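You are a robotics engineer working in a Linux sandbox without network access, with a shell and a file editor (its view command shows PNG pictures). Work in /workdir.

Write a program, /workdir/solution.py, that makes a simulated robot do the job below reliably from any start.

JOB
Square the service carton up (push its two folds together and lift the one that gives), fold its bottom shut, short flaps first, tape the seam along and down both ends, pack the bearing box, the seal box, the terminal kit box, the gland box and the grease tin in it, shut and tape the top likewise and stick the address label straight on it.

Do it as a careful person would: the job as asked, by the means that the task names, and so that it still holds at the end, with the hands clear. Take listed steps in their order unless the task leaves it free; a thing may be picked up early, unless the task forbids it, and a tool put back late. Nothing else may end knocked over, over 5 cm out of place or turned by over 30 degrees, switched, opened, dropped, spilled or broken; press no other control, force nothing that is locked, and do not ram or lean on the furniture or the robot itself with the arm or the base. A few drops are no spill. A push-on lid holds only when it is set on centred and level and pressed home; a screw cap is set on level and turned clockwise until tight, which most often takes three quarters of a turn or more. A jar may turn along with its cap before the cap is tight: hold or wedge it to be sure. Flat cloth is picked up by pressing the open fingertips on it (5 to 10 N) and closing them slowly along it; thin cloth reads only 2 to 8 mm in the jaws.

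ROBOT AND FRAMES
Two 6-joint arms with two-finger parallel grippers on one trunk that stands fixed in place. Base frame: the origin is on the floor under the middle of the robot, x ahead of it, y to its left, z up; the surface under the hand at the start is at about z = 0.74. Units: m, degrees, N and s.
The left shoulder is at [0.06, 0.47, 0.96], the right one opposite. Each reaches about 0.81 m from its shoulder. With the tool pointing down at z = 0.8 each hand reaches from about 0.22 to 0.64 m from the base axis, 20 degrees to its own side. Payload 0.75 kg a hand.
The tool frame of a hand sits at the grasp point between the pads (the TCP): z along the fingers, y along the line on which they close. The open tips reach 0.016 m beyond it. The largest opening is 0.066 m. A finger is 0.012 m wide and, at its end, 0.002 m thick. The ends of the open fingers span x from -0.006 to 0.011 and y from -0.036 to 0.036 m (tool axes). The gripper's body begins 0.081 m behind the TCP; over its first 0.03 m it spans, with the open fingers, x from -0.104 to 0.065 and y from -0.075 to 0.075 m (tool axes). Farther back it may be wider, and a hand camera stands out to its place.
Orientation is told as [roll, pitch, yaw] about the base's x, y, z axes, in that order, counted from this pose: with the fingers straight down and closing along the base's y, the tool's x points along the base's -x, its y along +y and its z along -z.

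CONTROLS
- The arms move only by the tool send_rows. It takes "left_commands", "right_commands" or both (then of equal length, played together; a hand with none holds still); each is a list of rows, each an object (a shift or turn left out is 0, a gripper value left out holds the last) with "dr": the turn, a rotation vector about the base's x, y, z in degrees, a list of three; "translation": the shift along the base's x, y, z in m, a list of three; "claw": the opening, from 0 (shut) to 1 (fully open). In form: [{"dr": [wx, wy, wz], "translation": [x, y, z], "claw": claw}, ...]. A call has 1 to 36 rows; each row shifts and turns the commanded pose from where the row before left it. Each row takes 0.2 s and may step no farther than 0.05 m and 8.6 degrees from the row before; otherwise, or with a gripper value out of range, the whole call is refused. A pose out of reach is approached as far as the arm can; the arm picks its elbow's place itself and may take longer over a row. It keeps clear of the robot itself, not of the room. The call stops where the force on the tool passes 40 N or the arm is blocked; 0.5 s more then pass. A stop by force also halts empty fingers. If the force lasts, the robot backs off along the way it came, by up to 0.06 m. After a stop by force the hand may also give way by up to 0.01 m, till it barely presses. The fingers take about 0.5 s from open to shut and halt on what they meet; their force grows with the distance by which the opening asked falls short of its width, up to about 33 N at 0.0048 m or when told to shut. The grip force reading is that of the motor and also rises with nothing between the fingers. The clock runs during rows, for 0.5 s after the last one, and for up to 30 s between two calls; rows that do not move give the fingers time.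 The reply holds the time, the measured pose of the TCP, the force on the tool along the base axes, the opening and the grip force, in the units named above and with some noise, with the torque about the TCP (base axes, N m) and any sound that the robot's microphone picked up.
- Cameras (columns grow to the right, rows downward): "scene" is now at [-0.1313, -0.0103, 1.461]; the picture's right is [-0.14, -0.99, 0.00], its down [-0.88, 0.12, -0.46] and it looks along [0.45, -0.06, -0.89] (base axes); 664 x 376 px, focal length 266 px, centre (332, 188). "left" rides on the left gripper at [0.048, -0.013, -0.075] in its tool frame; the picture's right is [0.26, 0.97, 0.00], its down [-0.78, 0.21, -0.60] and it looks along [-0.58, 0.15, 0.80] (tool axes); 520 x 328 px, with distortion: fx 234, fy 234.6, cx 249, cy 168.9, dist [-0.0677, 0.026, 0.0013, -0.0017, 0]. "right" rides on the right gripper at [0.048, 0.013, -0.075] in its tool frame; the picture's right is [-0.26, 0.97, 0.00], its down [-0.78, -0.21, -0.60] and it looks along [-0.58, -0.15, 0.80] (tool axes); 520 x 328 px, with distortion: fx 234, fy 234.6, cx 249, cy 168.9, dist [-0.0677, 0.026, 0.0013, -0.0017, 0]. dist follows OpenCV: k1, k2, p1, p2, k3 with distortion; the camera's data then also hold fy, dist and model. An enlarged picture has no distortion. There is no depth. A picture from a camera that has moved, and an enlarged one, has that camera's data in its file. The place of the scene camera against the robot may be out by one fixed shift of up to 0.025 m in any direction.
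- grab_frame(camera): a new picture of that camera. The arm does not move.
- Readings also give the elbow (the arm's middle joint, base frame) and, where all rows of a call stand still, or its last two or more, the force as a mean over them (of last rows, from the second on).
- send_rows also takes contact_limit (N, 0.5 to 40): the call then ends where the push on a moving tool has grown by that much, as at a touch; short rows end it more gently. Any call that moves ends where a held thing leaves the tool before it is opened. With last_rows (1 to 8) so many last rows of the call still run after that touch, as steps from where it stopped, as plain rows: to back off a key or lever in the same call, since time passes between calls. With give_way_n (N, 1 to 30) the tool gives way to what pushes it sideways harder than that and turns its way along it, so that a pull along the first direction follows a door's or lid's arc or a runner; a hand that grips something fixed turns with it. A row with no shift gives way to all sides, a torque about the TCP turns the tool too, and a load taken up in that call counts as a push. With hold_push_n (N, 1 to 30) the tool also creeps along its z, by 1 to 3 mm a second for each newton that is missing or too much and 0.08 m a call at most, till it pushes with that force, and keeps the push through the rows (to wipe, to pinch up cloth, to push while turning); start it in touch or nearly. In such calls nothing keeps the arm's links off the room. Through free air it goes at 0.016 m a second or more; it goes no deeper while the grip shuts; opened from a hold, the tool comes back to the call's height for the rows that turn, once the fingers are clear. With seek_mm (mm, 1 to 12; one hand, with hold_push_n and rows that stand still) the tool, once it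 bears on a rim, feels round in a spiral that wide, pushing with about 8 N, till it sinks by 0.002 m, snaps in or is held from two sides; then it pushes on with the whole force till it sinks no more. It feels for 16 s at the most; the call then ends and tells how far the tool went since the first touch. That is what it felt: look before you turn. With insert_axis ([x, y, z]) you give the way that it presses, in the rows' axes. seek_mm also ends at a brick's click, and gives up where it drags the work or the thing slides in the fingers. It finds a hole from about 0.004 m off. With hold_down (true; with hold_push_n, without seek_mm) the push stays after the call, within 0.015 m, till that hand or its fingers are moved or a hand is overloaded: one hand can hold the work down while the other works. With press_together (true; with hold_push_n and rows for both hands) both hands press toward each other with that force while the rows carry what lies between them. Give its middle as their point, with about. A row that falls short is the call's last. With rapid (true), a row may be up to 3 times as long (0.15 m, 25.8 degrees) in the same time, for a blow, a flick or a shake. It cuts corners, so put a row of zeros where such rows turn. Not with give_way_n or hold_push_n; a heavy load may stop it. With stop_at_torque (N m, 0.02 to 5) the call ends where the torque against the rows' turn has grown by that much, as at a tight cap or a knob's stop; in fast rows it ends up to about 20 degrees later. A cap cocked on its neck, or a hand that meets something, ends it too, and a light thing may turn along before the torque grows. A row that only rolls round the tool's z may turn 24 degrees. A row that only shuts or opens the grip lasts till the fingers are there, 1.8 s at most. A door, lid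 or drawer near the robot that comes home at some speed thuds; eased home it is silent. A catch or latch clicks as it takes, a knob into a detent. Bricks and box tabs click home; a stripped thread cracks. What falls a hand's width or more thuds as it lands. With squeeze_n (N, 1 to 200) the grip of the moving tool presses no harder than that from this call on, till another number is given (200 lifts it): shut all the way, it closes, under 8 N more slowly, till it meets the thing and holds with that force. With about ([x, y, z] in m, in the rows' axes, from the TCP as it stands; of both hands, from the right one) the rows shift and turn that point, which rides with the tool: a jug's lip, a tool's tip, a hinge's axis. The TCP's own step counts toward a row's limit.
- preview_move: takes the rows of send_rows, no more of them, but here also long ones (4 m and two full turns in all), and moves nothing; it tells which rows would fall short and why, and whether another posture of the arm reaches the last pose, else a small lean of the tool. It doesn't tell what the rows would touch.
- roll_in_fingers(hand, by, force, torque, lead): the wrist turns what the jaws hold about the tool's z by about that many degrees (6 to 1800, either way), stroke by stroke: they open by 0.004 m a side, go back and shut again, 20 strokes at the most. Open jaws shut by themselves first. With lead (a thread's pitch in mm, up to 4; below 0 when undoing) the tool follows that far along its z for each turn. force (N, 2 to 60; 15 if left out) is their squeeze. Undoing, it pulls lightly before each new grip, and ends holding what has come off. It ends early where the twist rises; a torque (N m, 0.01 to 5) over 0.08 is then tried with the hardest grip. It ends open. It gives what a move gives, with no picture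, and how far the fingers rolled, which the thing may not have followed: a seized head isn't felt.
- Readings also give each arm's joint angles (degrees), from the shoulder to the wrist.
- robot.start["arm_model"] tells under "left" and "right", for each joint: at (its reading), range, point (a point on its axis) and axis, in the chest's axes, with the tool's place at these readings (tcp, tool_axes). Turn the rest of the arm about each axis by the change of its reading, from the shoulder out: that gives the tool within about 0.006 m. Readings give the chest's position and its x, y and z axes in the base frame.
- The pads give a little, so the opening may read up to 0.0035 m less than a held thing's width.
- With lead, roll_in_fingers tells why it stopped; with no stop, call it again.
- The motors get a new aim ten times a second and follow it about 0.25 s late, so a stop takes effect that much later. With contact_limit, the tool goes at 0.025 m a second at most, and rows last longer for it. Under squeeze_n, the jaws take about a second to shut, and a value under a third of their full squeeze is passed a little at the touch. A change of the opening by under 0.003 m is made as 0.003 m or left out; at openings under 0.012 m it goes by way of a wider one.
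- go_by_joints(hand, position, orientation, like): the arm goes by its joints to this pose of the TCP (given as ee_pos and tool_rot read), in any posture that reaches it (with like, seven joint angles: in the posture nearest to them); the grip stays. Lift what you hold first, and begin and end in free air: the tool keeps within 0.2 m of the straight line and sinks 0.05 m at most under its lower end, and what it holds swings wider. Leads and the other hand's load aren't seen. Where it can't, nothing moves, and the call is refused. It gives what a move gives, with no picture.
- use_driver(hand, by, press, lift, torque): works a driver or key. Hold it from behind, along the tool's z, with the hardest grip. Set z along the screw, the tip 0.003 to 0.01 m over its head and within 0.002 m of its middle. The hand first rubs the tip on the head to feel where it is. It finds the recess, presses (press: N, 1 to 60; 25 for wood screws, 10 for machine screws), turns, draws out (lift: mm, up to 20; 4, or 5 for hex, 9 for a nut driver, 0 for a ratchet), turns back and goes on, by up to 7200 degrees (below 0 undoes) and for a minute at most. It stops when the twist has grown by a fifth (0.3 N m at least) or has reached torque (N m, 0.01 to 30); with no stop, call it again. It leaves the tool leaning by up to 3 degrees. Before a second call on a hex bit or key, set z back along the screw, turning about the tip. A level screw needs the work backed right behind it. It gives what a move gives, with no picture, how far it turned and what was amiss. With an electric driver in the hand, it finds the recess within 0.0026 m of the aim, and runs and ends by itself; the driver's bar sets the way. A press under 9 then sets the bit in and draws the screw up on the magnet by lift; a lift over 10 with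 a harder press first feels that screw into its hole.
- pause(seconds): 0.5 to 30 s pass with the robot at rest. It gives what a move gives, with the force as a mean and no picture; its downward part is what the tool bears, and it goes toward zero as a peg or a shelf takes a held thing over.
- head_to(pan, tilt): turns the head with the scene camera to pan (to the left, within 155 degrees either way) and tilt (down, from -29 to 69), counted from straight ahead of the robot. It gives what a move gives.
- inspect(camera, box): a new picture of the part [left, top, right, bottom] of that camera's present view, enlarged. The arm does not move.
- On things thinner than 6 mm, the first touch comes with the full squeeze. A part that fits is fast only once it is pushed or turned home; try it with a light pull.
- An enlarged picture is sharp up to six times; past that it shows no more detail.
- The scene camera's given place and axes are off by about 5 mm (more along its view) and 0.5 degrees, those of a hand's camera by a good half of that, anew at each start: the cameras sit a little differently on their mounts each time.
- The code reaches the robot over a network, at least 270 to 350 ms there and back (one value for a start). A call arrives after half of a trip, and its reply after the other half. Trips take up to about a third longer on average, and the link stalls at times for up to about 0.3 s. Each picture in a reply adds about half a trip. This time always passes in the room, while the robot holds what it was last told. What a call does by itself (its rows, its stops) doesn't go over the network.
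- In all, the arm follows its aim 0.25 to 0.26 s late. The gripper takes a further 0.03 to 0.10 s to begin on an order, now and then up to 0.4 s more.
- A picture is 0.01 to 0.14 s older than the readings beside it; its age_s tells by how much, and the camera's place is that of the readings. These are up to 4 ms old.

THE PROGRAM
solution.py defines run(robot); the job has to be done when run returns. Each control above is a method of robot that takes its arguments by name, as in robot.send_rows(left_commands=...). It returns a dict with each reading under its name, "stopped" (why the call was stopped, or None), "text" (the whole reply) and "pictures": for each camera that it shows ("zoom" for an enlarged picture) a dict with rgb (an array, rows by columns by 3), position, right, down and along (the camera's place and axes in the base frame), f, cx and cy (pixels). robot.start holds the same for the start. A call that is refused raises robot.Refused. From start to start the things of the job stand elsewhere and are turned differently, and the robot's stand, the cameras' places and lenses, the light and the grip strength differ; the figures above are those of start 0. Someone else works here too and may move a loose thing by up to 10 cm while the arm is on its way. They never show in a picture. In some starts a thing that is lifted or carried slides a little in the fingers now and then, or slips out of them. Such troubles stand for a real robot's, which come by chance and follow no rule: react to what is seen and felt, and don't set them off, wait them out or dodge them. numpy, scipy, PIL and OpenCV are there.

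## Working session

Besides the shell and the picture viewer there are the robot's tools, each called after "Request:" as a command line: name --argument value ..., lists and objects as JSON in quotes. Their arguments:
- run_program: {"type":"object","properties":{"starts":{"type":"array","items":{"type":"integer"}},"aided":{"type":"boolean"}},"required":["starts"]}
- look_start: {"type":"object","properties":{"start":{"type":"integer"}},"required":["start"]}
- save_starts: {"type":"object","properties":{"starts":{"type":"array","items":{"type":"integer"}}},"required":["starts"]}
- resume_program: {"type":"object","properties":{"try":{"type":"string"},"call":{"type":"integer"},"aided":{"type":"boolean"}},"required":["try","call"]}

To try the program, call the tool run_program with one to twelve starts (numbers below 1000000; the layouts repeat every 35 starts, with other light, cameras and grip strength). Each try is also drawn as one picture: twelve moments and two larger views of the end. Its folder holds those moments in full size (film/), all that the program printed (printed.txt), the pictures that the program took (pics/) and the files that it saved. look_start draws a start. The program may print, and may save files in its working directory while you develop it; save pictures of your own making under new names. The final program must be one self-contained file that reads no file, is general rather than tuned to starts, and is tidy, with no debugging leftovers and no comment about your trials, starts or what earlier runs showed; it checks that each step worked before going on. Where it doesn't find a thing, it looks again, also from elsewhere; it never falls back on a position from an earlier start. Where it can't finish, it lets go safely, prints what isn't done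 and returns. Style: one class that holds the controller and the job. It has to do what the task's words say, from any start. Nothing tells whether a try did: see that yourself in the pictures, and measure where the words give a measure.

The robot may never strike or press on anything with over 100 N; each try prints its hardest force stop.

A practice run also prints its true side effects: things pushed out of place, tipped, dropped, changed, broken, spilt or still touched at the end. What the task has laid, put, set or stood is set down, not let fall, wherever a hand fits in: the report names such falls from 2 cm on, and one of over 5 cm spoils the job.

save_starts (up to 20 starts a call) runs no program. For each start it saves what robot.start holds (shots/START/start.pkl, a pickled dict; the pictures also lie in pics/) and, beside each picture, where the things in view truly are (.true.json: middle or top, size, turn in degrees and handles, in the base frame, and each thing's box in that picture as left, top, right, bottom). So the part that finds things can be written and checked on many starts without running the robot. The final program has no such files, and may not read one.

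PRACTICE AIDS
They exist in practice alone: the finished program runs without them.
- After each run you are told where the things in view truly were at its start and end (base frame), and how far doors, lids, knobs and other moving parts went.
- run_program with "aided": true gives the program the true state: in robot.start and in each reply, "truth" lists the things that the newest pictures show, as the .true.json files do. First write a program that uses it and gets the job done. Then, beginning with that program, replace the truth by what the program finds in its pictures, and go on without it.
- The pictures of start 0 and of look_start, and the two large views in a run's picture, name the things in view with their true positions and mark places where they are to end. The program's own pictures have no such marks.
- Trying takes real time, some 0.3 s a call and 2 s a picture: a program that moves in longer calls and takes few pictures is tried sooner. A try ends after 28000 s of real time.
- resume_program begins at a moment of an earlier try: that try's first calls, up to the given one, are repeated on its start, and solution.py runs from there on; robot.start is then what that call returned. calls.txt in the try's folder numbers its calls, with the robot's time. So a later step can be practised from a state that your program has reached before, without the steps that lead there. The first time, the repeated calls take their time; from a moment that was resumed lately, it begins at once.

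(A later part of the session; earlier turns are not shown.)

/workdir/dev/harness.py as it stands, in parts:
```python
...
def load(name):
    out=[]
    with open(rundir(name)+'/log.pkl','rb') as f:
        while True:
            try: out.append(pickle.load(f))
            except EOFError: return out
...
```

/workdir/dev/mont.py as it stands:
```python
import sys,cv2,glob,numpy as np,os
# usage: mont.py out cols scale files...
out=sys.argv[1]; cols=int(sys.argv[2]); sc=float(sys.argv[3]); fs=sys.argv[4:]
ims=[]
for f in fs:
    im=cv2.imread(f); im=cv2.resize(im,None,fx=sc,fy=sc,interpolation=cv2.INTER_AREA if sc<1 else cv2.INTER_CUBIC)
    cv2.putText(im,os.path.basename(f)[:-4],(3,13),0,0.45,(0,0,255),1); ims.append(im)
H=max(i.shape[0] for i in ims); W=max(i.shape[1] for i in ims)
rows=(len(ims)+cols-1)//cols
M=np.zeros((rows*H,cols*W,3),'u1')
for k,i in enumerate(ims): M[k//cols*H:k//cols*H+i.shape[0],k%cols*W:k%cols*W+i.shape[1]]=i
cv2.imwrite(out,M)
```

```bash
cd /workdir/dev; for f in e7 e25 e27 c1 cdata efit sfit2; do echo "#### $f"; cat $f.py; done
```

```text
#### e7
from rig import *
X=A(1,0,0); Yv=A(0,1,0)
GRIP=A(-.043,-.017,-.001); Q=A(.15,-.058,-.029); ROLLER=A(.142,-.051,0)
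def gunR(yaw,pitch,roll): return rz(yaw)@turn(Yv,pitch)@turn(X,roll)
def hand(G,pt,at): return (A(at)+G@(GRIP-pt),G@DOWN)
def pickgun(g):
    t=g.truth['red tape gun']; y=t['yaw']; G=rz(y); c=A(t['centre']); p,R=hand(G,0*X,c)
    g.mv(right=(p+Z*.08,R),claw=.75); g.mv(right=(p+Z*.035,R)); g.settle('right'); g.mv(right=(p,R),v=.05); g.settle('right'); g.grip('right',0); g.show('right')
    q=c+G@Q
    for s0,s1 in ((0,.4),(.4,.8)):
        g.wt['right']=2
        g.mv(right=[hand(gunR(y-20*s,45*s,90*s),Q,q) for s in np.linspace(s0,s1,6)[1:]],w=25); g.show('right'); zoom(g,q,50); tstate(g,'red tape gun')
    g.wt['right']=4; g.load['right']=A(-.06,.02,0)
    g.mv(right=hand(gunR(y-20,45,90),Q,q+Z*.06),w=25); g.show('right'); zoom(g,q,50); tstate(g,'red tape gun'); g.log('want',g.pose('right')[0]-g.pose('right')[1]@DOWN@GRIP)
def main(robot):
    g=Rig2(robot); g.park(); g.state(); c,Y,u,w=cframe(g)
    pickgun(g); g.pic('right')
    G=gunR(0,45,90); a=A(.53,-.13,.766); t=-X
    g.mv(left=tip(A(.44,.1,.85),aim(-60,25,0)),right=hand(G,ROLLER,a+Z*.06),claw={'left':0})
    g.mv(left=tip(A(.44,.1,.742),aim(-60,25,0)),right=hand(G,ROLLER,a+Z*.015),v=.05); g.show(); tstate(g,'red tape gun')
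    for k in range(4):
        g.by(right=-Z*.008,v=.03); g.show('right')
    zoom(g,a,40); g.pic('right'); tstate(g,'red tape gun')
    for k in range(3):
        g.by(right=t*.04,v=.04); g.show('right')
    zoom(g,a+t*.06,40); g.pic('right'); tstate(g,'red tape gun')
    g.by(right=Z*.04,v=.04); g.show('right'); zoom(g,a+t*.06,40); g.pic('right'); tstate(g,'red tape gun')
    lookat(g,'left',A(.47,-.13,.78),A(.45,.02,.86)); g.pic('left')
    g.by(right=Z*.04,v=.04); g.show('right'); g.pic('left')
    g.mv(right=hand(gunR(0,80,90),ROLLER,a+t*.12+Z*.06),w=20); g.show('right'); g.pic('left')
#### e25
from rig import *
from e12 import *
from e22 import shut
from e23 import tape,roller
from e24 import peek
from e7 import *
def putgun(g,c=A(.464,-.386,.769),y=10):
    G=rz(y); q=c+G@Q
    g.mv(right=[hand(gunR(y-20,45,90),Q,q+Z*.12),hand(gunR(y-20,45,90),Q,q+Z*.02)],w=25); g.wt['right']=2; g.load['right']=A(0,0,0)
    g.mv(right=[hand(gunR(y-20*s,45*s,90*s),Q,q+Z*.012*s) for s in np.linspace(1,0,11)],w=25); g.wt['right']=0
    g.mv(right=g.aim['right'],claw=.75,rest=3); g.by(right=Z*.1); g.pic(); tstate(g,'red tape gun')
def farwall(g):
    c,M=g.c,g.M; u,w,_=M.T
    g.mv(right=(A(.45,-.35,1.0),aim(60,20,0))); lookat(g,'right',c+u*.124-Z*.03,A(.56,-.28,.99),up=5); g.pic('right')
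def main(robot):
    g=Rig2(robot); shut(g); tape(g); peek(g); g.mv(left=(A(.3,.3,1.1),DOWN)); putgun(g); farwall(g)
#### e27
from rig import *
from e12 import *
from e22 import shut
from e7 import pickgun,gunR,hand,ROLLER
def troller(g):
    t=g.truth['red tape gun']; C=A(t['centre']); d=A(t['handles'][0])-C; u,w,_=g.M.T
    p=np.degrees(np.arctan2(d[2],-d@u))+10.3; return C+gunR(g.Y,p,90)@ROLLER,p,d@w
def roller(g):
    r,p,s=troller(g); t=g.truth['c inside']; c=A(t['top'][0],t['top'][1],.929)
    g.log('roller uwz',((r-c)@g.M*1e3).round(),'pitch',round(p),'side',round(s*1e3),'c',((c-g.c)@g.M*1e3).round()[:2],t['yaw'],'op',g.last['right_opening'])
class Gun:
    def __init__(s,g):
        s.g=g; s.off=DOWN@(ROLLER-A(-.043,-.017,-.001)); s.dp=0; s.c=g.c+Z*.005
    def P(s,a,z,p,b=0):
        u,w,_=s.g.M.T; return at(s.c+u*a+Z*z+w*b,gunR(s.g.Y,p-s.dp,90)@DOWN,s.off)
    def calib(s,pc):
        g=s.g; r,p,_=troller(g); pp,R=g.aim['right']; s.off=R.T@(r-pp); s.dp+=p-pc; g.log('off',s.off,s.dp)
    def go(s,way,fu=0,fz=0,**kw):
        u=s.g.M[:,0]; P=[s.P(*x) for x in way]; F=u*fu+Z*fz
        return s.g.mv(right=P,push={'right':np.r_[F,np.cross(P[-1][1]@s.off,F)]},**kw)
def tape(g,p0=115,f=5):
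    G=Gun(g); u,w,_=g.M.T; c=G.c
    def see(left=False):
        g.show('right'); zoom(g,c+u*.1,50); roller(g)
        if left: g.pic('left')
    G.go([(.17,-.04,p0,-.15),(.17,-.04,p0)]); g.settle('right'); see(); G.calib(p0)
    G.go([(.15,-.06,p0)]); G.go([(.136,-.06,p0)],v=.03); see()
    G.go([(.136,-.06,p0)],-f,rows=3,rest=3); see()
    for z in (-.045,-.03,-.015,-.002): G.go([(.136,z,p0)],-f,v=.03); see()
    for a in (30,60,90):
        ca,sa=cs(a); G.go([(.124+.012*ca,.012*sa,p0-a/6)],-f*ca,-f*sa,rows=3); see()
    G.go([(.08,.012,90)],0,-f,v=.03); see(True)
    return G
def main(robot):
    g=Rig2(robot); shut(g); tape(g)
#### c1
from rig import *
def outline(c,Y,n=12):
    t=np.linspace(0,1,n,endpoint=False)[:,None]; K=A([[-.12,-.137],[.29,-.137],[.29,.137],[-.12,.137]])
    P=np.concatenate([K[i]+(K[(i+1)%4]-K[i])*t for i in range(4)]); return c+np.c_[P,np.full(len(P),.008)]@rz(Y).T
def campic(h,P):
    o,M=CAM[h]; M=P[1]@M; return dict(position=P[0]+P[1]@o,right=M[:,0],down=M[:,1],along=M[:,2],f=234,cx=249,cy=169)
def seen(h,P,O):
    p=campic(h,P); uv=proj(p,O); ok=((O-p['position'])@p['along']>.05)&(uv[:,0]>10)&(uv[:,0]<510)&(uv[:,1]>10)&(uv[:,1]<318)
    x,y=uv.T
    if h=='right': x=498-x
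    return ok&~((y>95)&(x<170-(y-105)*.5))&~((y>135)&(x>315+(y-135)*.2))
def poses(h,c,Y,n,seed):
    rng=np.random.default_rng(seed); O=outline(c,Y); out=[]; s=1 if h=='left' else -1
    while len(out)<n:
        R=aim(rng.uniform(-180,180),rng.uniform(0,95),rng.uniform(-180,180)); p=A(rng.uniform(.22,.56),s*rng.uniform(-.15,.4),rng.uniform(.9,1.12)); flip=rng.random()<.15
        q=ik(h,p,R,flip)
        if q is None or (q<LO+10).any() or (q>HI-10).any() or abs(q[4])<12 or q[2]<45: continue
        if min((p+R@A(o))[2] for o in ((-.115,0,-.13),(.065,0,-.08),(0,.075,-.09),(0,-.075,-.09),(0,0,-.24)))<.92: continue
        v=seen(h,(p,R),O).reshape(4,-1).sum(1)
        if v.min()>=4 and v.sum()>=30: out.append((p,R,flip,q))
    order=[out.pop(0)]
    while out: order.append(out.pop(int(np.argmin([np.abs(o[3]-order[-1][3]).sum() for o in out]))))
    return order
def main(robot):
    g=Rig2(robot); g.park(); c,Y,u,w=cframe(g); zoom(g,c+u*.085,55)
    for h in H:
        for p,R,flip,q in poses(h,c,Y,36,1):
            try: g.jgo(h,p,R,flip)
            except robot.Refused as e: g.log('refused',str(e)[:80]); continue
            robot.pause(seconds=.5); g.pic(h)
        g.jgo(h,A(.25,.5 if h=='left' else -.5,1.08),DOWN)
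if __name__=='__main__':
    for h in H:
        P=poses(h,A(.44,.035,.74),-90,36,1); print(np.array([np.r_[p[3],np.degrees(np.arccos(-p[1][2,2]))] for p in P]).round().astype(int)[::3])
#### cdata
import sys; sys.path.insert(0,'/workdir/dev')
from rig import *; import harness
def data(run):
    L=harness.load(run); out=[]; truth={}; last=None
    for n,kw,r in L:
        if isinstance(r,str): continue
        r=harness.unpack(r)
        for t in r.get('truth',[]) or []: truth.setdefault(t['name'],t)
        if 'left_ee_pos' in r: last=r
        if n in('grab_frame','inspect'):
            for c,p in r['pictures'].items():
                p={k:(A(v) if isinstance(v,(list,tuple)) else v) for k,v in p.items()}; p['cam']=c
                if c in H: p['q']=A(last[c+'_joint angles'])[[0,1,3,4,5,6]]; p['pose']=(A(last[c+'_ee_pos']),rot(last[c+'_tool_rot']))
                out.append(p)
    return out,truth
#### efit
import sys; sys.path.insert(0,'/workdir/dev')
from cdata import *
from scipy.optimize import least_squares
from scipy.ndimage import gaussian_filter1d
def moved(p,x):
    p=dict(p); R=Rot.from_rotvec(x[3:],degrees=True).as_matrix(); p['position']=p['position']+x[:3]*1e-3
    for k in('right','down','along'): p[k]=R@p[k]
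    return p
def flat(step=.012):
    "points on the outline of the flat carton's upper face, each with its outward direction"
    zl=lambda u:.0075+(u+.12)*.035; zr=lambda u:.0135; P=[];N=[];K=[]
    def seg(a,b,n,z,k):
        a,b=A(a),A(b); m=max(2,int(np.linalg.norm(b-a)/step))
        for t in (np.arange(m)+.5)/m: q=a+(b-a)*t; P.append([*q,z(q[0])]); N.append([*n,0]); K.append(k)
    for s in(-1,1):
        seg((-.117,s*.055),(-.117,s*.128),(-1,0),zl,0); seg((.287,s*.058),(.287,s*.132),(1,0),zr,1)
        seg((-.112,s*.134),(.042,s*.134),(0,s),zl,2); seg((.058,s*.137),(.282,s*.137),(0,s),zr,3)
    seg((-.1205,-.042),(-.1205,.042),(-1,0),zl,4); seg((.2905,-.046),(.2905,.046),(1,0),zr,5)
    return A(P),A(N),np.array(K)
def warm(p):
    im=p['rgb'].astype('f4'); return im[...,0]-im[...,2],im.max(2)
def find(p,P,N,reach,ch=None):
    "offset in px along the outward normal at which the warm colour ends"
    W,V=ch or warm(p); uv=proj(p,P); T=np.cross(N,Z); t=proj(p,P+T*.002)-uv; t/=np.linalg.norm(t,axis=1)[:,None]
    n=np.c_[t[:,1],-t[:,0]]; n*=np.sign(((proj(p,P+N*.002)-uv)*n).sum(1))[:,None]
    s=np.arange(-reach-4,reach+4.01,.5); g=uv[:,None,None]+s[None,:,None,None]*n[:,None,None]+A(-2,-1,0,1,2)[None,None,:,None]*t[:,None,None]
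    g=g.astype('f4').reshape(len(P),-1,2); get=lambda im:cv2.remap(im,g[...,0],g[...,1],cv2.INTER_LINEAR,borderValue=np.nan).reshape(len(P),len(s),5).mean(2)
    w=get(W); v=get(V); d=-gaussian_filter1d(np.nan_to_num(w),2,axis=1,order=1)*2
    out=np.roll(v,-7,1); d[~(out>.35*np.roll(v,7,1))]=0; d[:,:8]=0; d[:,-8:]=0
    k=np.clip(d.argmax(1),1,len(s)-2); i=np.arange(len(P)); a,b,c=d[i,k-1],d[i,k],d[i,k+1]
    off=s[k]+.25*(a-c)/np.minimum(a-2*b+c,-1e-6); ok=(b>5)&(a>0)&(c>0)&((P-p['position'])@p['along']>.03)
    return uv+off[:,None]*n,n,ok
def fitpose(p,P,N,x=None):
    x=np.zeros(6) if x is None else x; ch=warm(p)
    for reach,sc in((40,8),(25,4),(12,2),(6,1),(4,.6),(4,.5)):
        m,n,ok=find(moved(p,x),P,N,reach,ch)
        if ok.sum()<15: return None
        f=lambda x:np.r_[((proj(moved(p,x),P[ok])-m[ok])*n[ok]).sum(1),x[:3]/15*sc,x[3:]/5*sc]
        o=least_squares(f,x,loss='cauchy',f_scale=sc); x=o.x
    r=o.fun[:-6]; return x,m,n,ok,r
if __name__=='__main__':
    import pickle; P0,N0,K=flat(); out={}; ims=[]
    for run in('057_start21','057_start3','057_start12'):
        D,T=data('/workdir/runs/'+run); t=T['service carton']; M=rz(t['yaw']); c=A(*t['centre'][:2],.74); P=c+P0@M.T; N=N0@M.T; out[run]=(c,t['yaw'],[])
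        for i,p in enumerate(D):
            o=fitpose(p,P,N)
            if o is None: print(run,i,'fail'); continue
            x,m,n,ok,r=o; inl=np.abs(r)<1.2
            if i%6==2 or i<2: print(run,i,p['cam'],x.round(1),ok.sum(),inl.sum(),np.median(np.abs(r)).round(2))
            if i%18==2:
                im=cv2.resize(p['rgb'][:,:,::-1],None,fx=.8,fy=.8)
                for y in proj(moved(p,x),P): cv2.circle(im,tuple(int(v*.8*16) for v in y),16,(255,0,0),-1,shift=4)
                ims.append(im)
            q={k:v for k,v in p.items() if k!='rgb'}; idx=np.flatnonzero(ok)[np.abs(r)<2]; q.update(x=x,idx=idx,m=m[idx],n=n[idx],inl=inl.sum()); out[run][2].append(q)
    pickle.dump(out,open('/workdir/dev/efit.pkl','wb')); cv2.imwrite('/workdir/dev/v.png',np.vstack([np.hstack(ims[i:i+4]) for i in(0,4,8)]))
#### sfit2
import sys; sys.path.insert(0,'/workdir/dev'); exec(open('/workdir/src/00_head.py').read())
import pickle; from efit import flat
np.set_printoptions(precision=2,suppress=True,linewidth=200)
out=pickle.load(open('/workdir/dev/efit.pkl','rb')); P0,N0,K=flat()
G=[]
for ri,(run,(c,Yw,pics)) in enumerate(out.items()):
    for p in pics:
        if p['inl']<55 or (p['cam'] in HANDS and np.abs(p['x'][:3]).max()>25): continue
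        v=dict(eye=p['position'],axes=np.stack([p['right'],p['down'],p['along']],1),dist=p.get('dist') if p.get('dist') is not None else np.zeros(5),centre=vec(p['cx'],p['cy']),focal=vec(p['f'],p.get('fy',p['f'])),idx=p['idx'],m=p['m'],n=p['n'],run=ri,cam=p['cam'],c=c,Y=Yw)
        if p['cam'] in HANDS:
            v['q']=inverse(p['cam'],p['pose']); pp,R=p['pose']; v['le']=R.T@(v['eye']-pp); v['la']=R.T@v['axes']
            if np.abs(v['q']-p['q']).max()>5: v['q']=v['q']+vec(0,0,0,180,0,180); v['q'][4]*=-1
        G.append(v)
def shape(s):
    P=P0+N0*s[K][:,None]*1e-3; left=np.isin(K,(0,2,4)); t=(P0[:,0]+.12)/.17
    P[:,2]+=np.where(left,s[6]*(1-t)+s[7]*t,s[8])*1e-3; return P
def res(v,arm,cp,s):
    if v['cam'] in HANDS:
        q=v['q']+arm[:6]; J=forward(v['cam'],q,True); q=q+arm[21:25]@np.eye(6)[1:5]*J[2]; p,R=forward(v['cam'],q); sh=shoulder(v['cam']); B=spin(vec(*arm[16:18],0))
        R1=rz(-SIDE[v['cam']]*q[0]); p=p+R1@(spin(Y*q[1])@Z*arm[18]+spin(Y*(q[1]+q[2]))@Z*arm[19])*1e-3; p=sh+B@(p-sh)+arm[13:16]*1e-3; R=B@R; w=dict(v,eye=p+R@(v['le']+arm[6:9]*1e-3),axes=R@spin(arm[9:12])@v['la'])
    else: w=dict(v,eye=v['eye']+arm[6:9]*1e-3,axes=spin(arm[9:12])@v['axes'])
    w['focal']=w['focal']*(1+arm[20]/100)
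    M=rz(v['Y']+cp[2]); i=v['idx']; P=v['c']+vec(*cp[:2],0)*1e-3+shape(s)[i]@M.T; N=N0[i]@M.T
    d=w['eye']-P; face=np.maximum((d*N).sum(1)/d[:,2],0); P=P+N*(np.minimum(face,1.5)*(s[9]*np.isin(K[i],(0,1,3))+s[10]*(K[i]==2)+s[11]*(K[i]>3))*1e-3)[:,None]
    return ((project(w,P)-v['m'])*v['n']).sum(1)+arm[12]
NS=12; cams=HANDS+('scene',)
def ids(v):
    a=(v['run']*3+cams.index(v['cam'] if v['cam'] in HANDS else 'scene'))*25; return np.r_[a:a+25,225+v['run']*3:228+v['run']*3,234:234+NS]
def solve(sig_s,ex):
    sig=np.r_[np.tile(np.r_[[3]*6,3,3,3,.35,.35,.35,.3,ex,[3]*6,3,3,3,.35,.35,.35,.3,ex,[1]*6,15,15,15,.4,.4,.4,.3,ex],3),np.tile([.4,.4,.3],3),sig_s]; x=np.zeros(len(sig))
    for it,sc in enumerate((20,10,3,1,.5,.4,.4,.4)):
        Hh=np.diag(1/sig**2); b=-x/sig**2; R=[]
        for v in G:
            k=ids(v); f=lambda y:res(v,y[:25],y[25:28],y[28:]); r=f(x[k]); J=np.stack([(f(x[k]+e*.01)-r)/.01 for e in np.eye(len(k))],1); w=1/(1+(r/sc)**2)/.8**2
            Hh[np.ix_(k,k)]+=J.T@(J*w[:,None]); b[k]-=J.T@(w*r); R.append(r)
        x+=np.linalg.solve(Hh,b)
    print('median',np.median(np.abs(np.concatenate(R))),'shape',x[234:],'carton',x[225:234]); print(x[:225].reshape(9,25)[[0,1,3,4,6,7]][:,np.r_[0:3,6:9,13+np.flatnonzero(ex>.01)]]); return x

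for name,k,v in(('base',[0,1,2,3,4],[5,5,5,.5,.5]),('links',[5,6],3),('focal',[7],1),('flex',[8,9,10,11],3)):
    ex=np.full(12,1e-4); ex[k]=v; print(name); solve([2]*9+[1e-3]*3,ex)
```

View /workdir/start0/pics/000_scene.png

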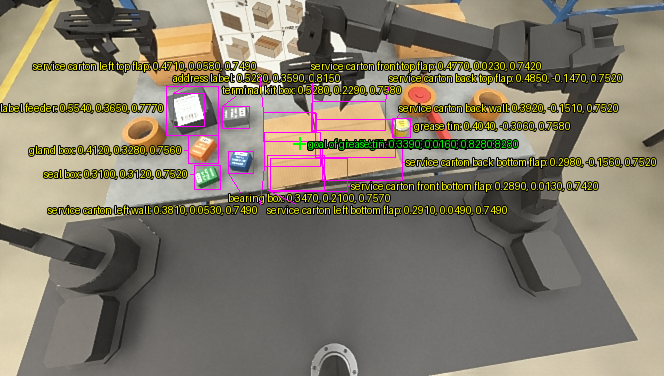

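```bash
cd /workdir; ls runs/057_start21 runs/057_start21/pics | head -30; python3 - <<'E'
import sys; sys.path.insert(0,'/workdir/dev')
import harness
L=harness.load('051')
r=L[2][2]; print(r.keys()); print(r['text'])
for n,kw,r in L[3:6]:
    print(n, {k:(v if k!='pictures' else {c:{a:b for a,b in p.items() if a!='rgb'} for c,p in v.items()}) for k,v in r.items() if k in('pictures','stopped')})
tr={}
for n,kw,r in L:
    if isinstance(r,str): continue
    for t in r.get('truth',[]) or []: tr[t['name']]=t
for k,t in tr.items(): print({a:b for a,b in t.items() if a not in('box',)})
E
```

```text
runs/057_start21:
calls.txt
dbg.txt
film
film.png
log.pkl
pics
printed.txt
solution.py

runs/057_start21/pics:
000_left.json
000_left.png
000_right.json
000_right.png
000_scene.json
000_scene.png
005_scene.json
005_scene.png
006_zoom.json
006_zoom.png
010_left.json
010_left.png
013_left.json
013_left.png
017_left.json
017_left.png
020_left.json
020_left.png
024_left.json
dict_keys(['stopped', 'text', 't', 'left_ee_pos', 'left_tool_rot', 'left_ft_force', 'left_moment', 'left_opening', 'left_gripper_force', 'left_joint angles', 'left_elbow', 'right_ee_pos', 'right_tool_rot', 'right_ft_force', 'right_moment', 'right_opening', 'right_gripper_force', 'right_joint angles', 'right_elbow', 'chest position', 'chest axes', 'head pan, tilt', 'truth', 'pictures'])
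t: 4.3
left_ee_pos: [0.2525, 0.5001, 1.0804]
left_tool_rot: [0.1, 0.0, 0.1]
left_ft_force: [5.5, 0.8, 1.8]
left_moment: [0.01, -0.27, -0.02]
left_opening: 0.0659
left_gripper_force: 0.1
left_joint angles: [-8.8, -31.0, 0.0, 114.8, -0.1, 96.2, -8.8]
left_elbow: [-0.0418, 0.4541, 1.2479]
right_ee_pos: [0.2514, -0.5, 1.0811]
right_tool_rot: [0.0, 0.1, 0.0]
right_ft_force: [5.1, -1.8, 4.8]
right_moment: [0.05, 0.3, 0.0]
right_opening: 0.0659
right_gripper_force: 0.2
right_joint angles: [-8.9, -31.1, 0.0, 114.7, 0.0, 96.5, -9.0]
right_elbow: [-0.0429, -0.4539, 1.2479]
chest position: [0.0001, -0.0, 0.96]
chest axes: [[1.0, -0.0001, 0.0], [0.0001, 1.0, 0.0], [0.0, 0.0, 1.0]]
head pan, tilt: [4.4, 49.3]
head_to {'stopped': None, 'pictures': {}}
grab_frame {'stopped': None, 'pictures': {'scene': {'position': array([-1.1840e-01, -1.0000e-04,  1.4724e+00]), 'right': array([-0.0012, -1.    ,  0.    ]), 'down': array([-0.8184,  0.001 , -0.5746]), 'along': array([ 5.746e-01, -7.000e-04, -8.184e-01]), 'f': 269.9, 'cx': 332.0, 'cy': 188.0, 'age_s': 0.026}}}
send_rows {'stopped': None, 'pictures': {}}
{'name': 'service carton', 'centre': [0.356, -0.133, 0.876], 'size': [0.24, 0.101, 0.004], 'yaw': -26.0, 'tilt': 90, 'foot_top_z': [0.826, 0.927]}
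{'name': 'bearing box', 'centre': [0.415, 0.231, 0.757], 'size': [0.052, 0.052, 0.034], 'yaw': -72.0, 'tilt': 0, 'foot_top_z': [0.74, 0.774]}
{'name': 'service carton inside', 'top': [0.394, -0.055, 0.921], 'size': [0.228, 0.158], 'yaw': -26.0}
{'name': 'seal box', 'centre': [0.474, 0.336, 0.752], 'size': [0.045, 0.06, 0.024], 'yaw': 170.0, 'tilt': 0, 'foot_top_z': [0.74, 0.764]}
{'name': 'terminal kit box', 'centre': [0.316, 0.41, 0.758], 'size': [0.05, 0.078, 0.036], 'yaw': 76.0, 'tilt': 0, 'foot_top_z': [0.74, 0.776]}
{'name': 'gland box', 'centre': [0.322, 0.207, 0.756], 'size': [0.048, 0.07, 0.032], 'yaw': 63.0, 'tilt': 0, 'foot_top_z': [0.74, 0.772]}
{'name': 'grease tin', 'centre': [0.32, -0.32, 0.758], 'size': [0.051, 0.051, 0.037], 'yaw': -90.0, 'tilt': 0, 'foot_top_z': [0.74, 0.777]}
{'name': 'address label', 'centre': [0.59, 0.28, 0.815], 'size': [0.076, 0.114, 0.0], 'yaw': -90.0, 'tilt': 0, 'foot_top_z': [0.814, 0.816]}
{'name': 'service carton front bottom flap', 'centre': [0.375, -0.094, 0.927], 'handles': [[0.355, -0.046, 0.927]], 'moves': 'turns', 'axis': [-0.9, 0.44, 0.0], 'pivot': [0.356, -0.133, 0.927], 'now': 90.3, 'shut_open': [90.0, 0.0]}
{'name': 'service carton left bottom flap', 'centre': [0.326, -0.023, 0.921], 'handles': [[0.369, -0.016, 0.919]], 'moves': 'turns', 'axis': [0.48, 0.88, 0.0], 'pivot': [0.288, -0.003, 0.923], 'now': 92.7, 'shut_open': [90.0, 0.0]}
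{'name': 'service carton back bottom flap', 'centre': [0.419, -0.019, 0.927], 'handles': [[0.439, -0.067, 0.927]], 'moves': 'turns', 'axis': [0.9, -0.44, 0.0], 'pivot': [0.438, 0.02, 0.927], 'now': 90.2, 'shut_open': [90.0, 0.0]}
{'name': 'service carton left wall', 'centre': [0.288, -0.003, 0.876], 'moves': 'turns', 'axis': [0.0, 0.0, 1.0], 'pivot': [0.33, 0.071, 0.876], 'now': 87.7, 'shut_open': [90.0, 0.0]}
{'name': 'service carton back wall', 'centre': [0.438, 0.02, 0.876], 'moves': 'turns', 'axis': [0.0, 0.0, 1.0], 'pivot': [0.545, -0.035, 0.876], 'now': 92.3, 'shut_open': [90.0, 0.0]}
{'name': 'label feeder', 'centre': [0.616, 0.28, 0.777], 'size': [0.12, 0.118, 0.075], 'yaw': -90.0, 'tilt': 0, 'foot_top_z': [0.74, 0.815]}
{'name': 'service carton left top flap', 'centre': [0.288, -0.002, 0.786], 'handles': [[0.288, -0.002, 0.752]], 'moves': 'turns', 'axis': [-0.48, -0.88, 0.0], 'pivot': [0.288, -0.002, 0.83], 'now': 0.0, 'shut_open': [90.0, 0.0]}
{'name': 'service carton front top flap', 'centre': [0.359, -0.127, 0.782], 'handles': [[0.358, -0.13, 0.748]], 'moves': 'turns', 'axis': [0.9, -0.44, 0.0], 'pivot': [0.36, -0.124, 0.826], 'now': -4.4, 'shut_open': [90.0, 0.0]}
{'name': 'parcel tape roll', 'centre': [0.49, 0.515, 0.764], 'size': [0.108, 0.108, 0.048], 'yaw': -90.0, 'tilt': 0, 'foot_top_z': [0.74, 0.788]}
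{'name': 'red tape gun', 'centre': [0.514, -0.122, 1.066], 'size': [0.307, 0.125, 0.058], 'yaw': -35.0, 'tilt': 88, 'foot_top_z': [0.899, 1.232], 'handles': [[0.473, -0.096, 1.147]]}
{'name': 'service carton back top flap', 'centre': [0.439, 0.021, 0.783], 'handles': [[0.439, 0.02, 0.748]], 'moves': 'turns', 'axis': [-0.9, 0.44, 0.0], 'pivot': [0.44, 0.022, 0.826], 'now': 1.9, 'shut_open': [90.0, 0.0]}
{'name': 'service carton right bottom flap', 'centre': [0.468, -0.09, 0.921], 'handles': [[0.425, -0.097, 0.92]], 'moves': 'turns', 'axis': [-0.48, -0.88, 0.0], 'pivot': [0.506, -0.111, 0.923], 'now': 92.3, 'shut_open': [90.0, 0.0]}
{'name': 'service carton right wall', 'centre': [0.506, -0.11, 0.876], 'moves': 'turns', 'axis': [0.0, 0.0, 1.0], 'pivot': [0.464, -0.184, 0.876], 'now': 87.7, 'shut_open': [90.0, 0.0]}
{'name': 'service carton right top flap', 'centre': [0.511, -0.102, 0.786], 'handles': [[0.511, -0.102, 0.751]], 'moves': 'turns', 'axis': [0.48, 0.88, 0.0], 'pivot': [0.511, -0.102, 0.829], 'now': -0.0, 'shut_open': [90.0, 0.0]}
```

```bash
cd /workdir; ls runs/056_start21/pics | tail -20; python3 dev/mont.py dev/v.png 3 0.9 runs/057_start21/pics/006_zoom.png $(ls runs/056_start21/pics/*.png | sort -V | tail -5); tail -30 runs/056_start21/dbg.txt
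```

```text
237_zoom.json
237_zoom.png
239_zoom.json
239_zoom.png
241_zoom.json
241_zoom.png
243_zoom.json
243_zoom.png
245_zoom.json
245_zoom.png
247_zoom.json
247_zoom.png
249_zoom.json
249_zoom.png
251_zoom.json
251_zoom.png
254_zoom.json
254_zoom.png
255_left.json
255_left.png
[183] R 453 -406 845 e 1 0 1 f 1 0 -1 op 21.8 |
[184] red tape gun [0.492, -0.391, 0.837] [0.307, 0.125, 0.058] yaw 3.0 tilt 38 [0.732, 0.942] [[0.401, -0.41, 0.858]] {}
[185] R 494 -417 895 e 1 1 3 f 0 0 -1 op 21.8 |
[186] red tape gun [0.532, -0.412, 0.876] [0.307, 0.125, 0.058] yaw -6.0 tilt 73 [0.731, 1.021] [[0.446, -0.41, 0.917]] {}
[187] R 511 -425 965 e 0 1 -1 f 0 0 -1 op 21.8 |
[188] red tape gun [0.545, -0.426, 0.937] [0.307, 0.125, 0.058] yaw -10.0 tilt 88 [0.782, 1.093] [[0.47, -0.413, 0.994]] {}
[188] want [ 0.5525 -0.433   0.9456]
[191] R 646 -174 1037 e -1 0 -6 f 2 1 1 op 21.8 |
[192] roller uwz [160.   4. -54.] pitch 115 side 5 c [-0. -2.] -26.0 op 0.0218
[192] off [-0.202  -0.0372  0.0004] -0.4865908616504413
[194] R 627 -168 1031 e 1 -2 -5 f 3 2 0 op 21.8 |
[195] roller uwz [139.   1. -61.] pitch 115 side 4 c [-0. -2.] -26.0 op 0.0218
[196] R 623 -166 1032 e -3 0 -4 f 2 6 0 op 21.8 |
[197] roller uwz [138.   2. -62.] pitch 113 side 4 c [-1. -3.] -26.0 op 0.0218
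[198] R 622 -163 1043 e -5 3 -7 f 3 6 1 op 21.8 |
[199] roller uwz [140.   4. -52.] pitch 112 side 4 c [-1. -3.] -26.0 op 0.0218
[200] R 622 -162 1058 e -4 4 -7 f 2 5 1 op 21.8 |
[201] roller uwz [141.   4. -37.] pitch 112 side 5 c [-1. -3.] -26.0 op 0.0218
[202] R 623 -161 1073 e -4 4 -8 f 1 4 1 op 21.8 |
[203] roller uwz [140.   5. -23.] pitch 113 side 4 c [-1. -3.] -26.0 op 0.0218
[204] R 622 -161 1086 e -4 5 -7 f 2 5 1 op 21.8 |
[205] roller uwz [140.   5.  -9.] pitch 112 side 5 c [-1. -3.] -26.0 op 0.0218
[206] R 610 -156 1100 e -2 2 -11 f 1 5 0 op 21.8 |
[207] roller uwz [138.   4.  -2.] pitch 108 side 5 c [-1. -3.] -26.0 op 0.0218
[208] R 595 -149 1108 e 2 1 -16 f 1 3 -1 op 21.8 |
[209] roller uwz [140.   4.  -2.] pitch 102 side 5 c [-1. -3.] -26.0 op 0.0218
[210] R 578 -144 1114 e 4 -4 -19 f 2 2 0 op 21.8 |
[211] roller uwz [138.  -1.  -2.] pitch 97 side 6 c [-1. -3.] -26.0 op 0.0218
[212] R 505 -106 1132 e 3 -1 -10 f -1 0 -3 op 21.8 |
[213] roller uwz [81.  0. 10.] pitch 89 side 8 c [-1. -3.] -26.0 op 0.0218
```

View /workdir/dev/v.png

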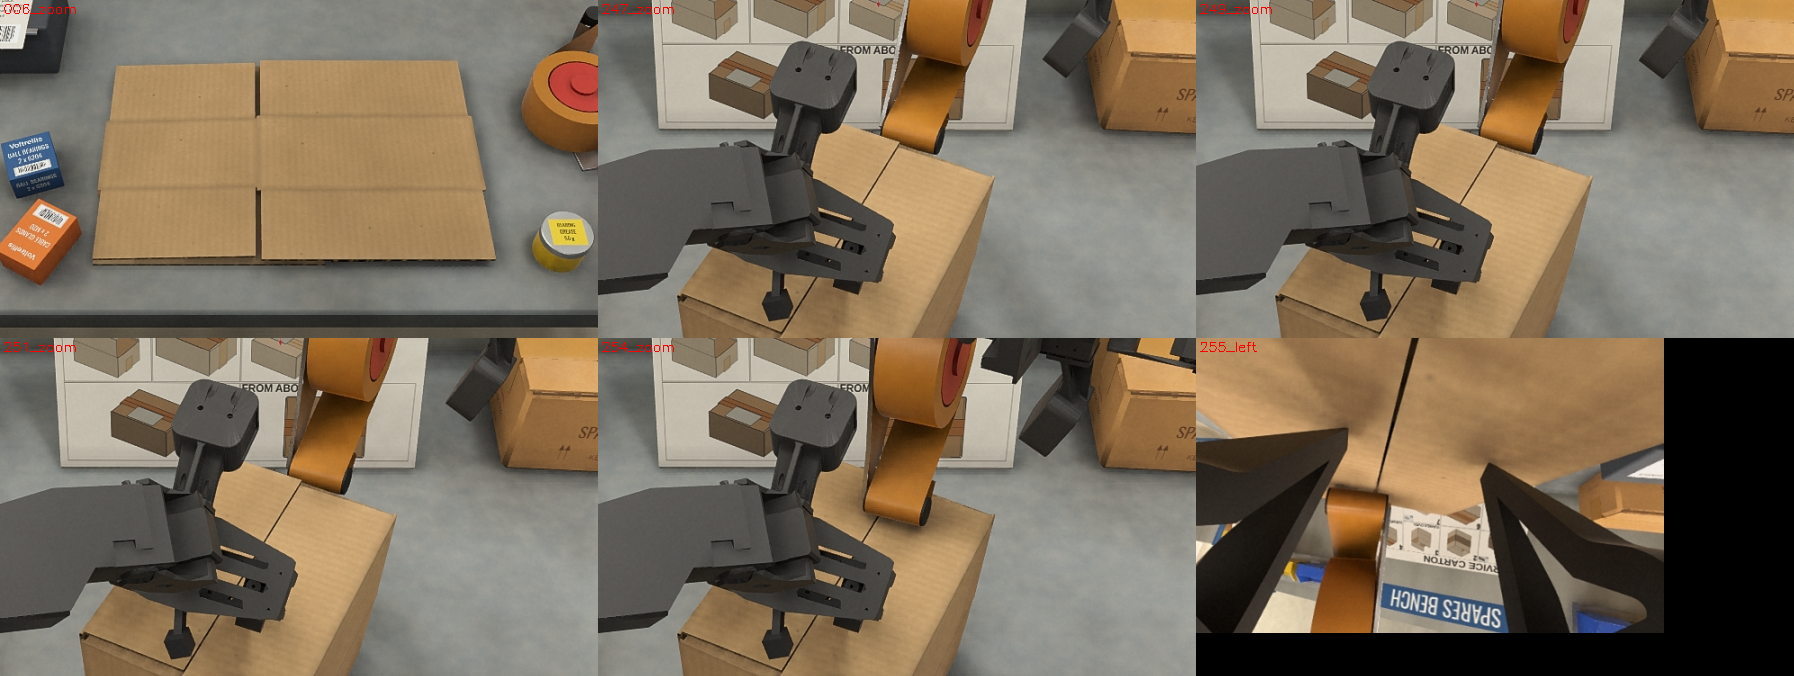

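```bash
cd /workdir; ls shots/3 shots/3/pics; python3 - <<'E'
import cv2,numpy as np,glob
ims=[]
for s in range(0,24,2):
    f=glob.glob(f'shots/{s}/pics/*scene.png')[0]; im=cv2.imread(f)[0:230,90:570]; cv2.putText(im,str(s),(3,15),0,.5,(0,0,255),2); ims.append(im)
cv2.imwrite('dev/v.png',np.vstack([np.hstack(ims[i:i+3]) for i in range(0,12,3)]))
E
```

```text
shots/3:
pics
start.pkl

shots/3/pics:
000_left.json
000_left.png
000_left.true.json
000_right.json
000_right.png
000_right.true.json
000_scene.json
000_scene.png
000_scene.true.json
```

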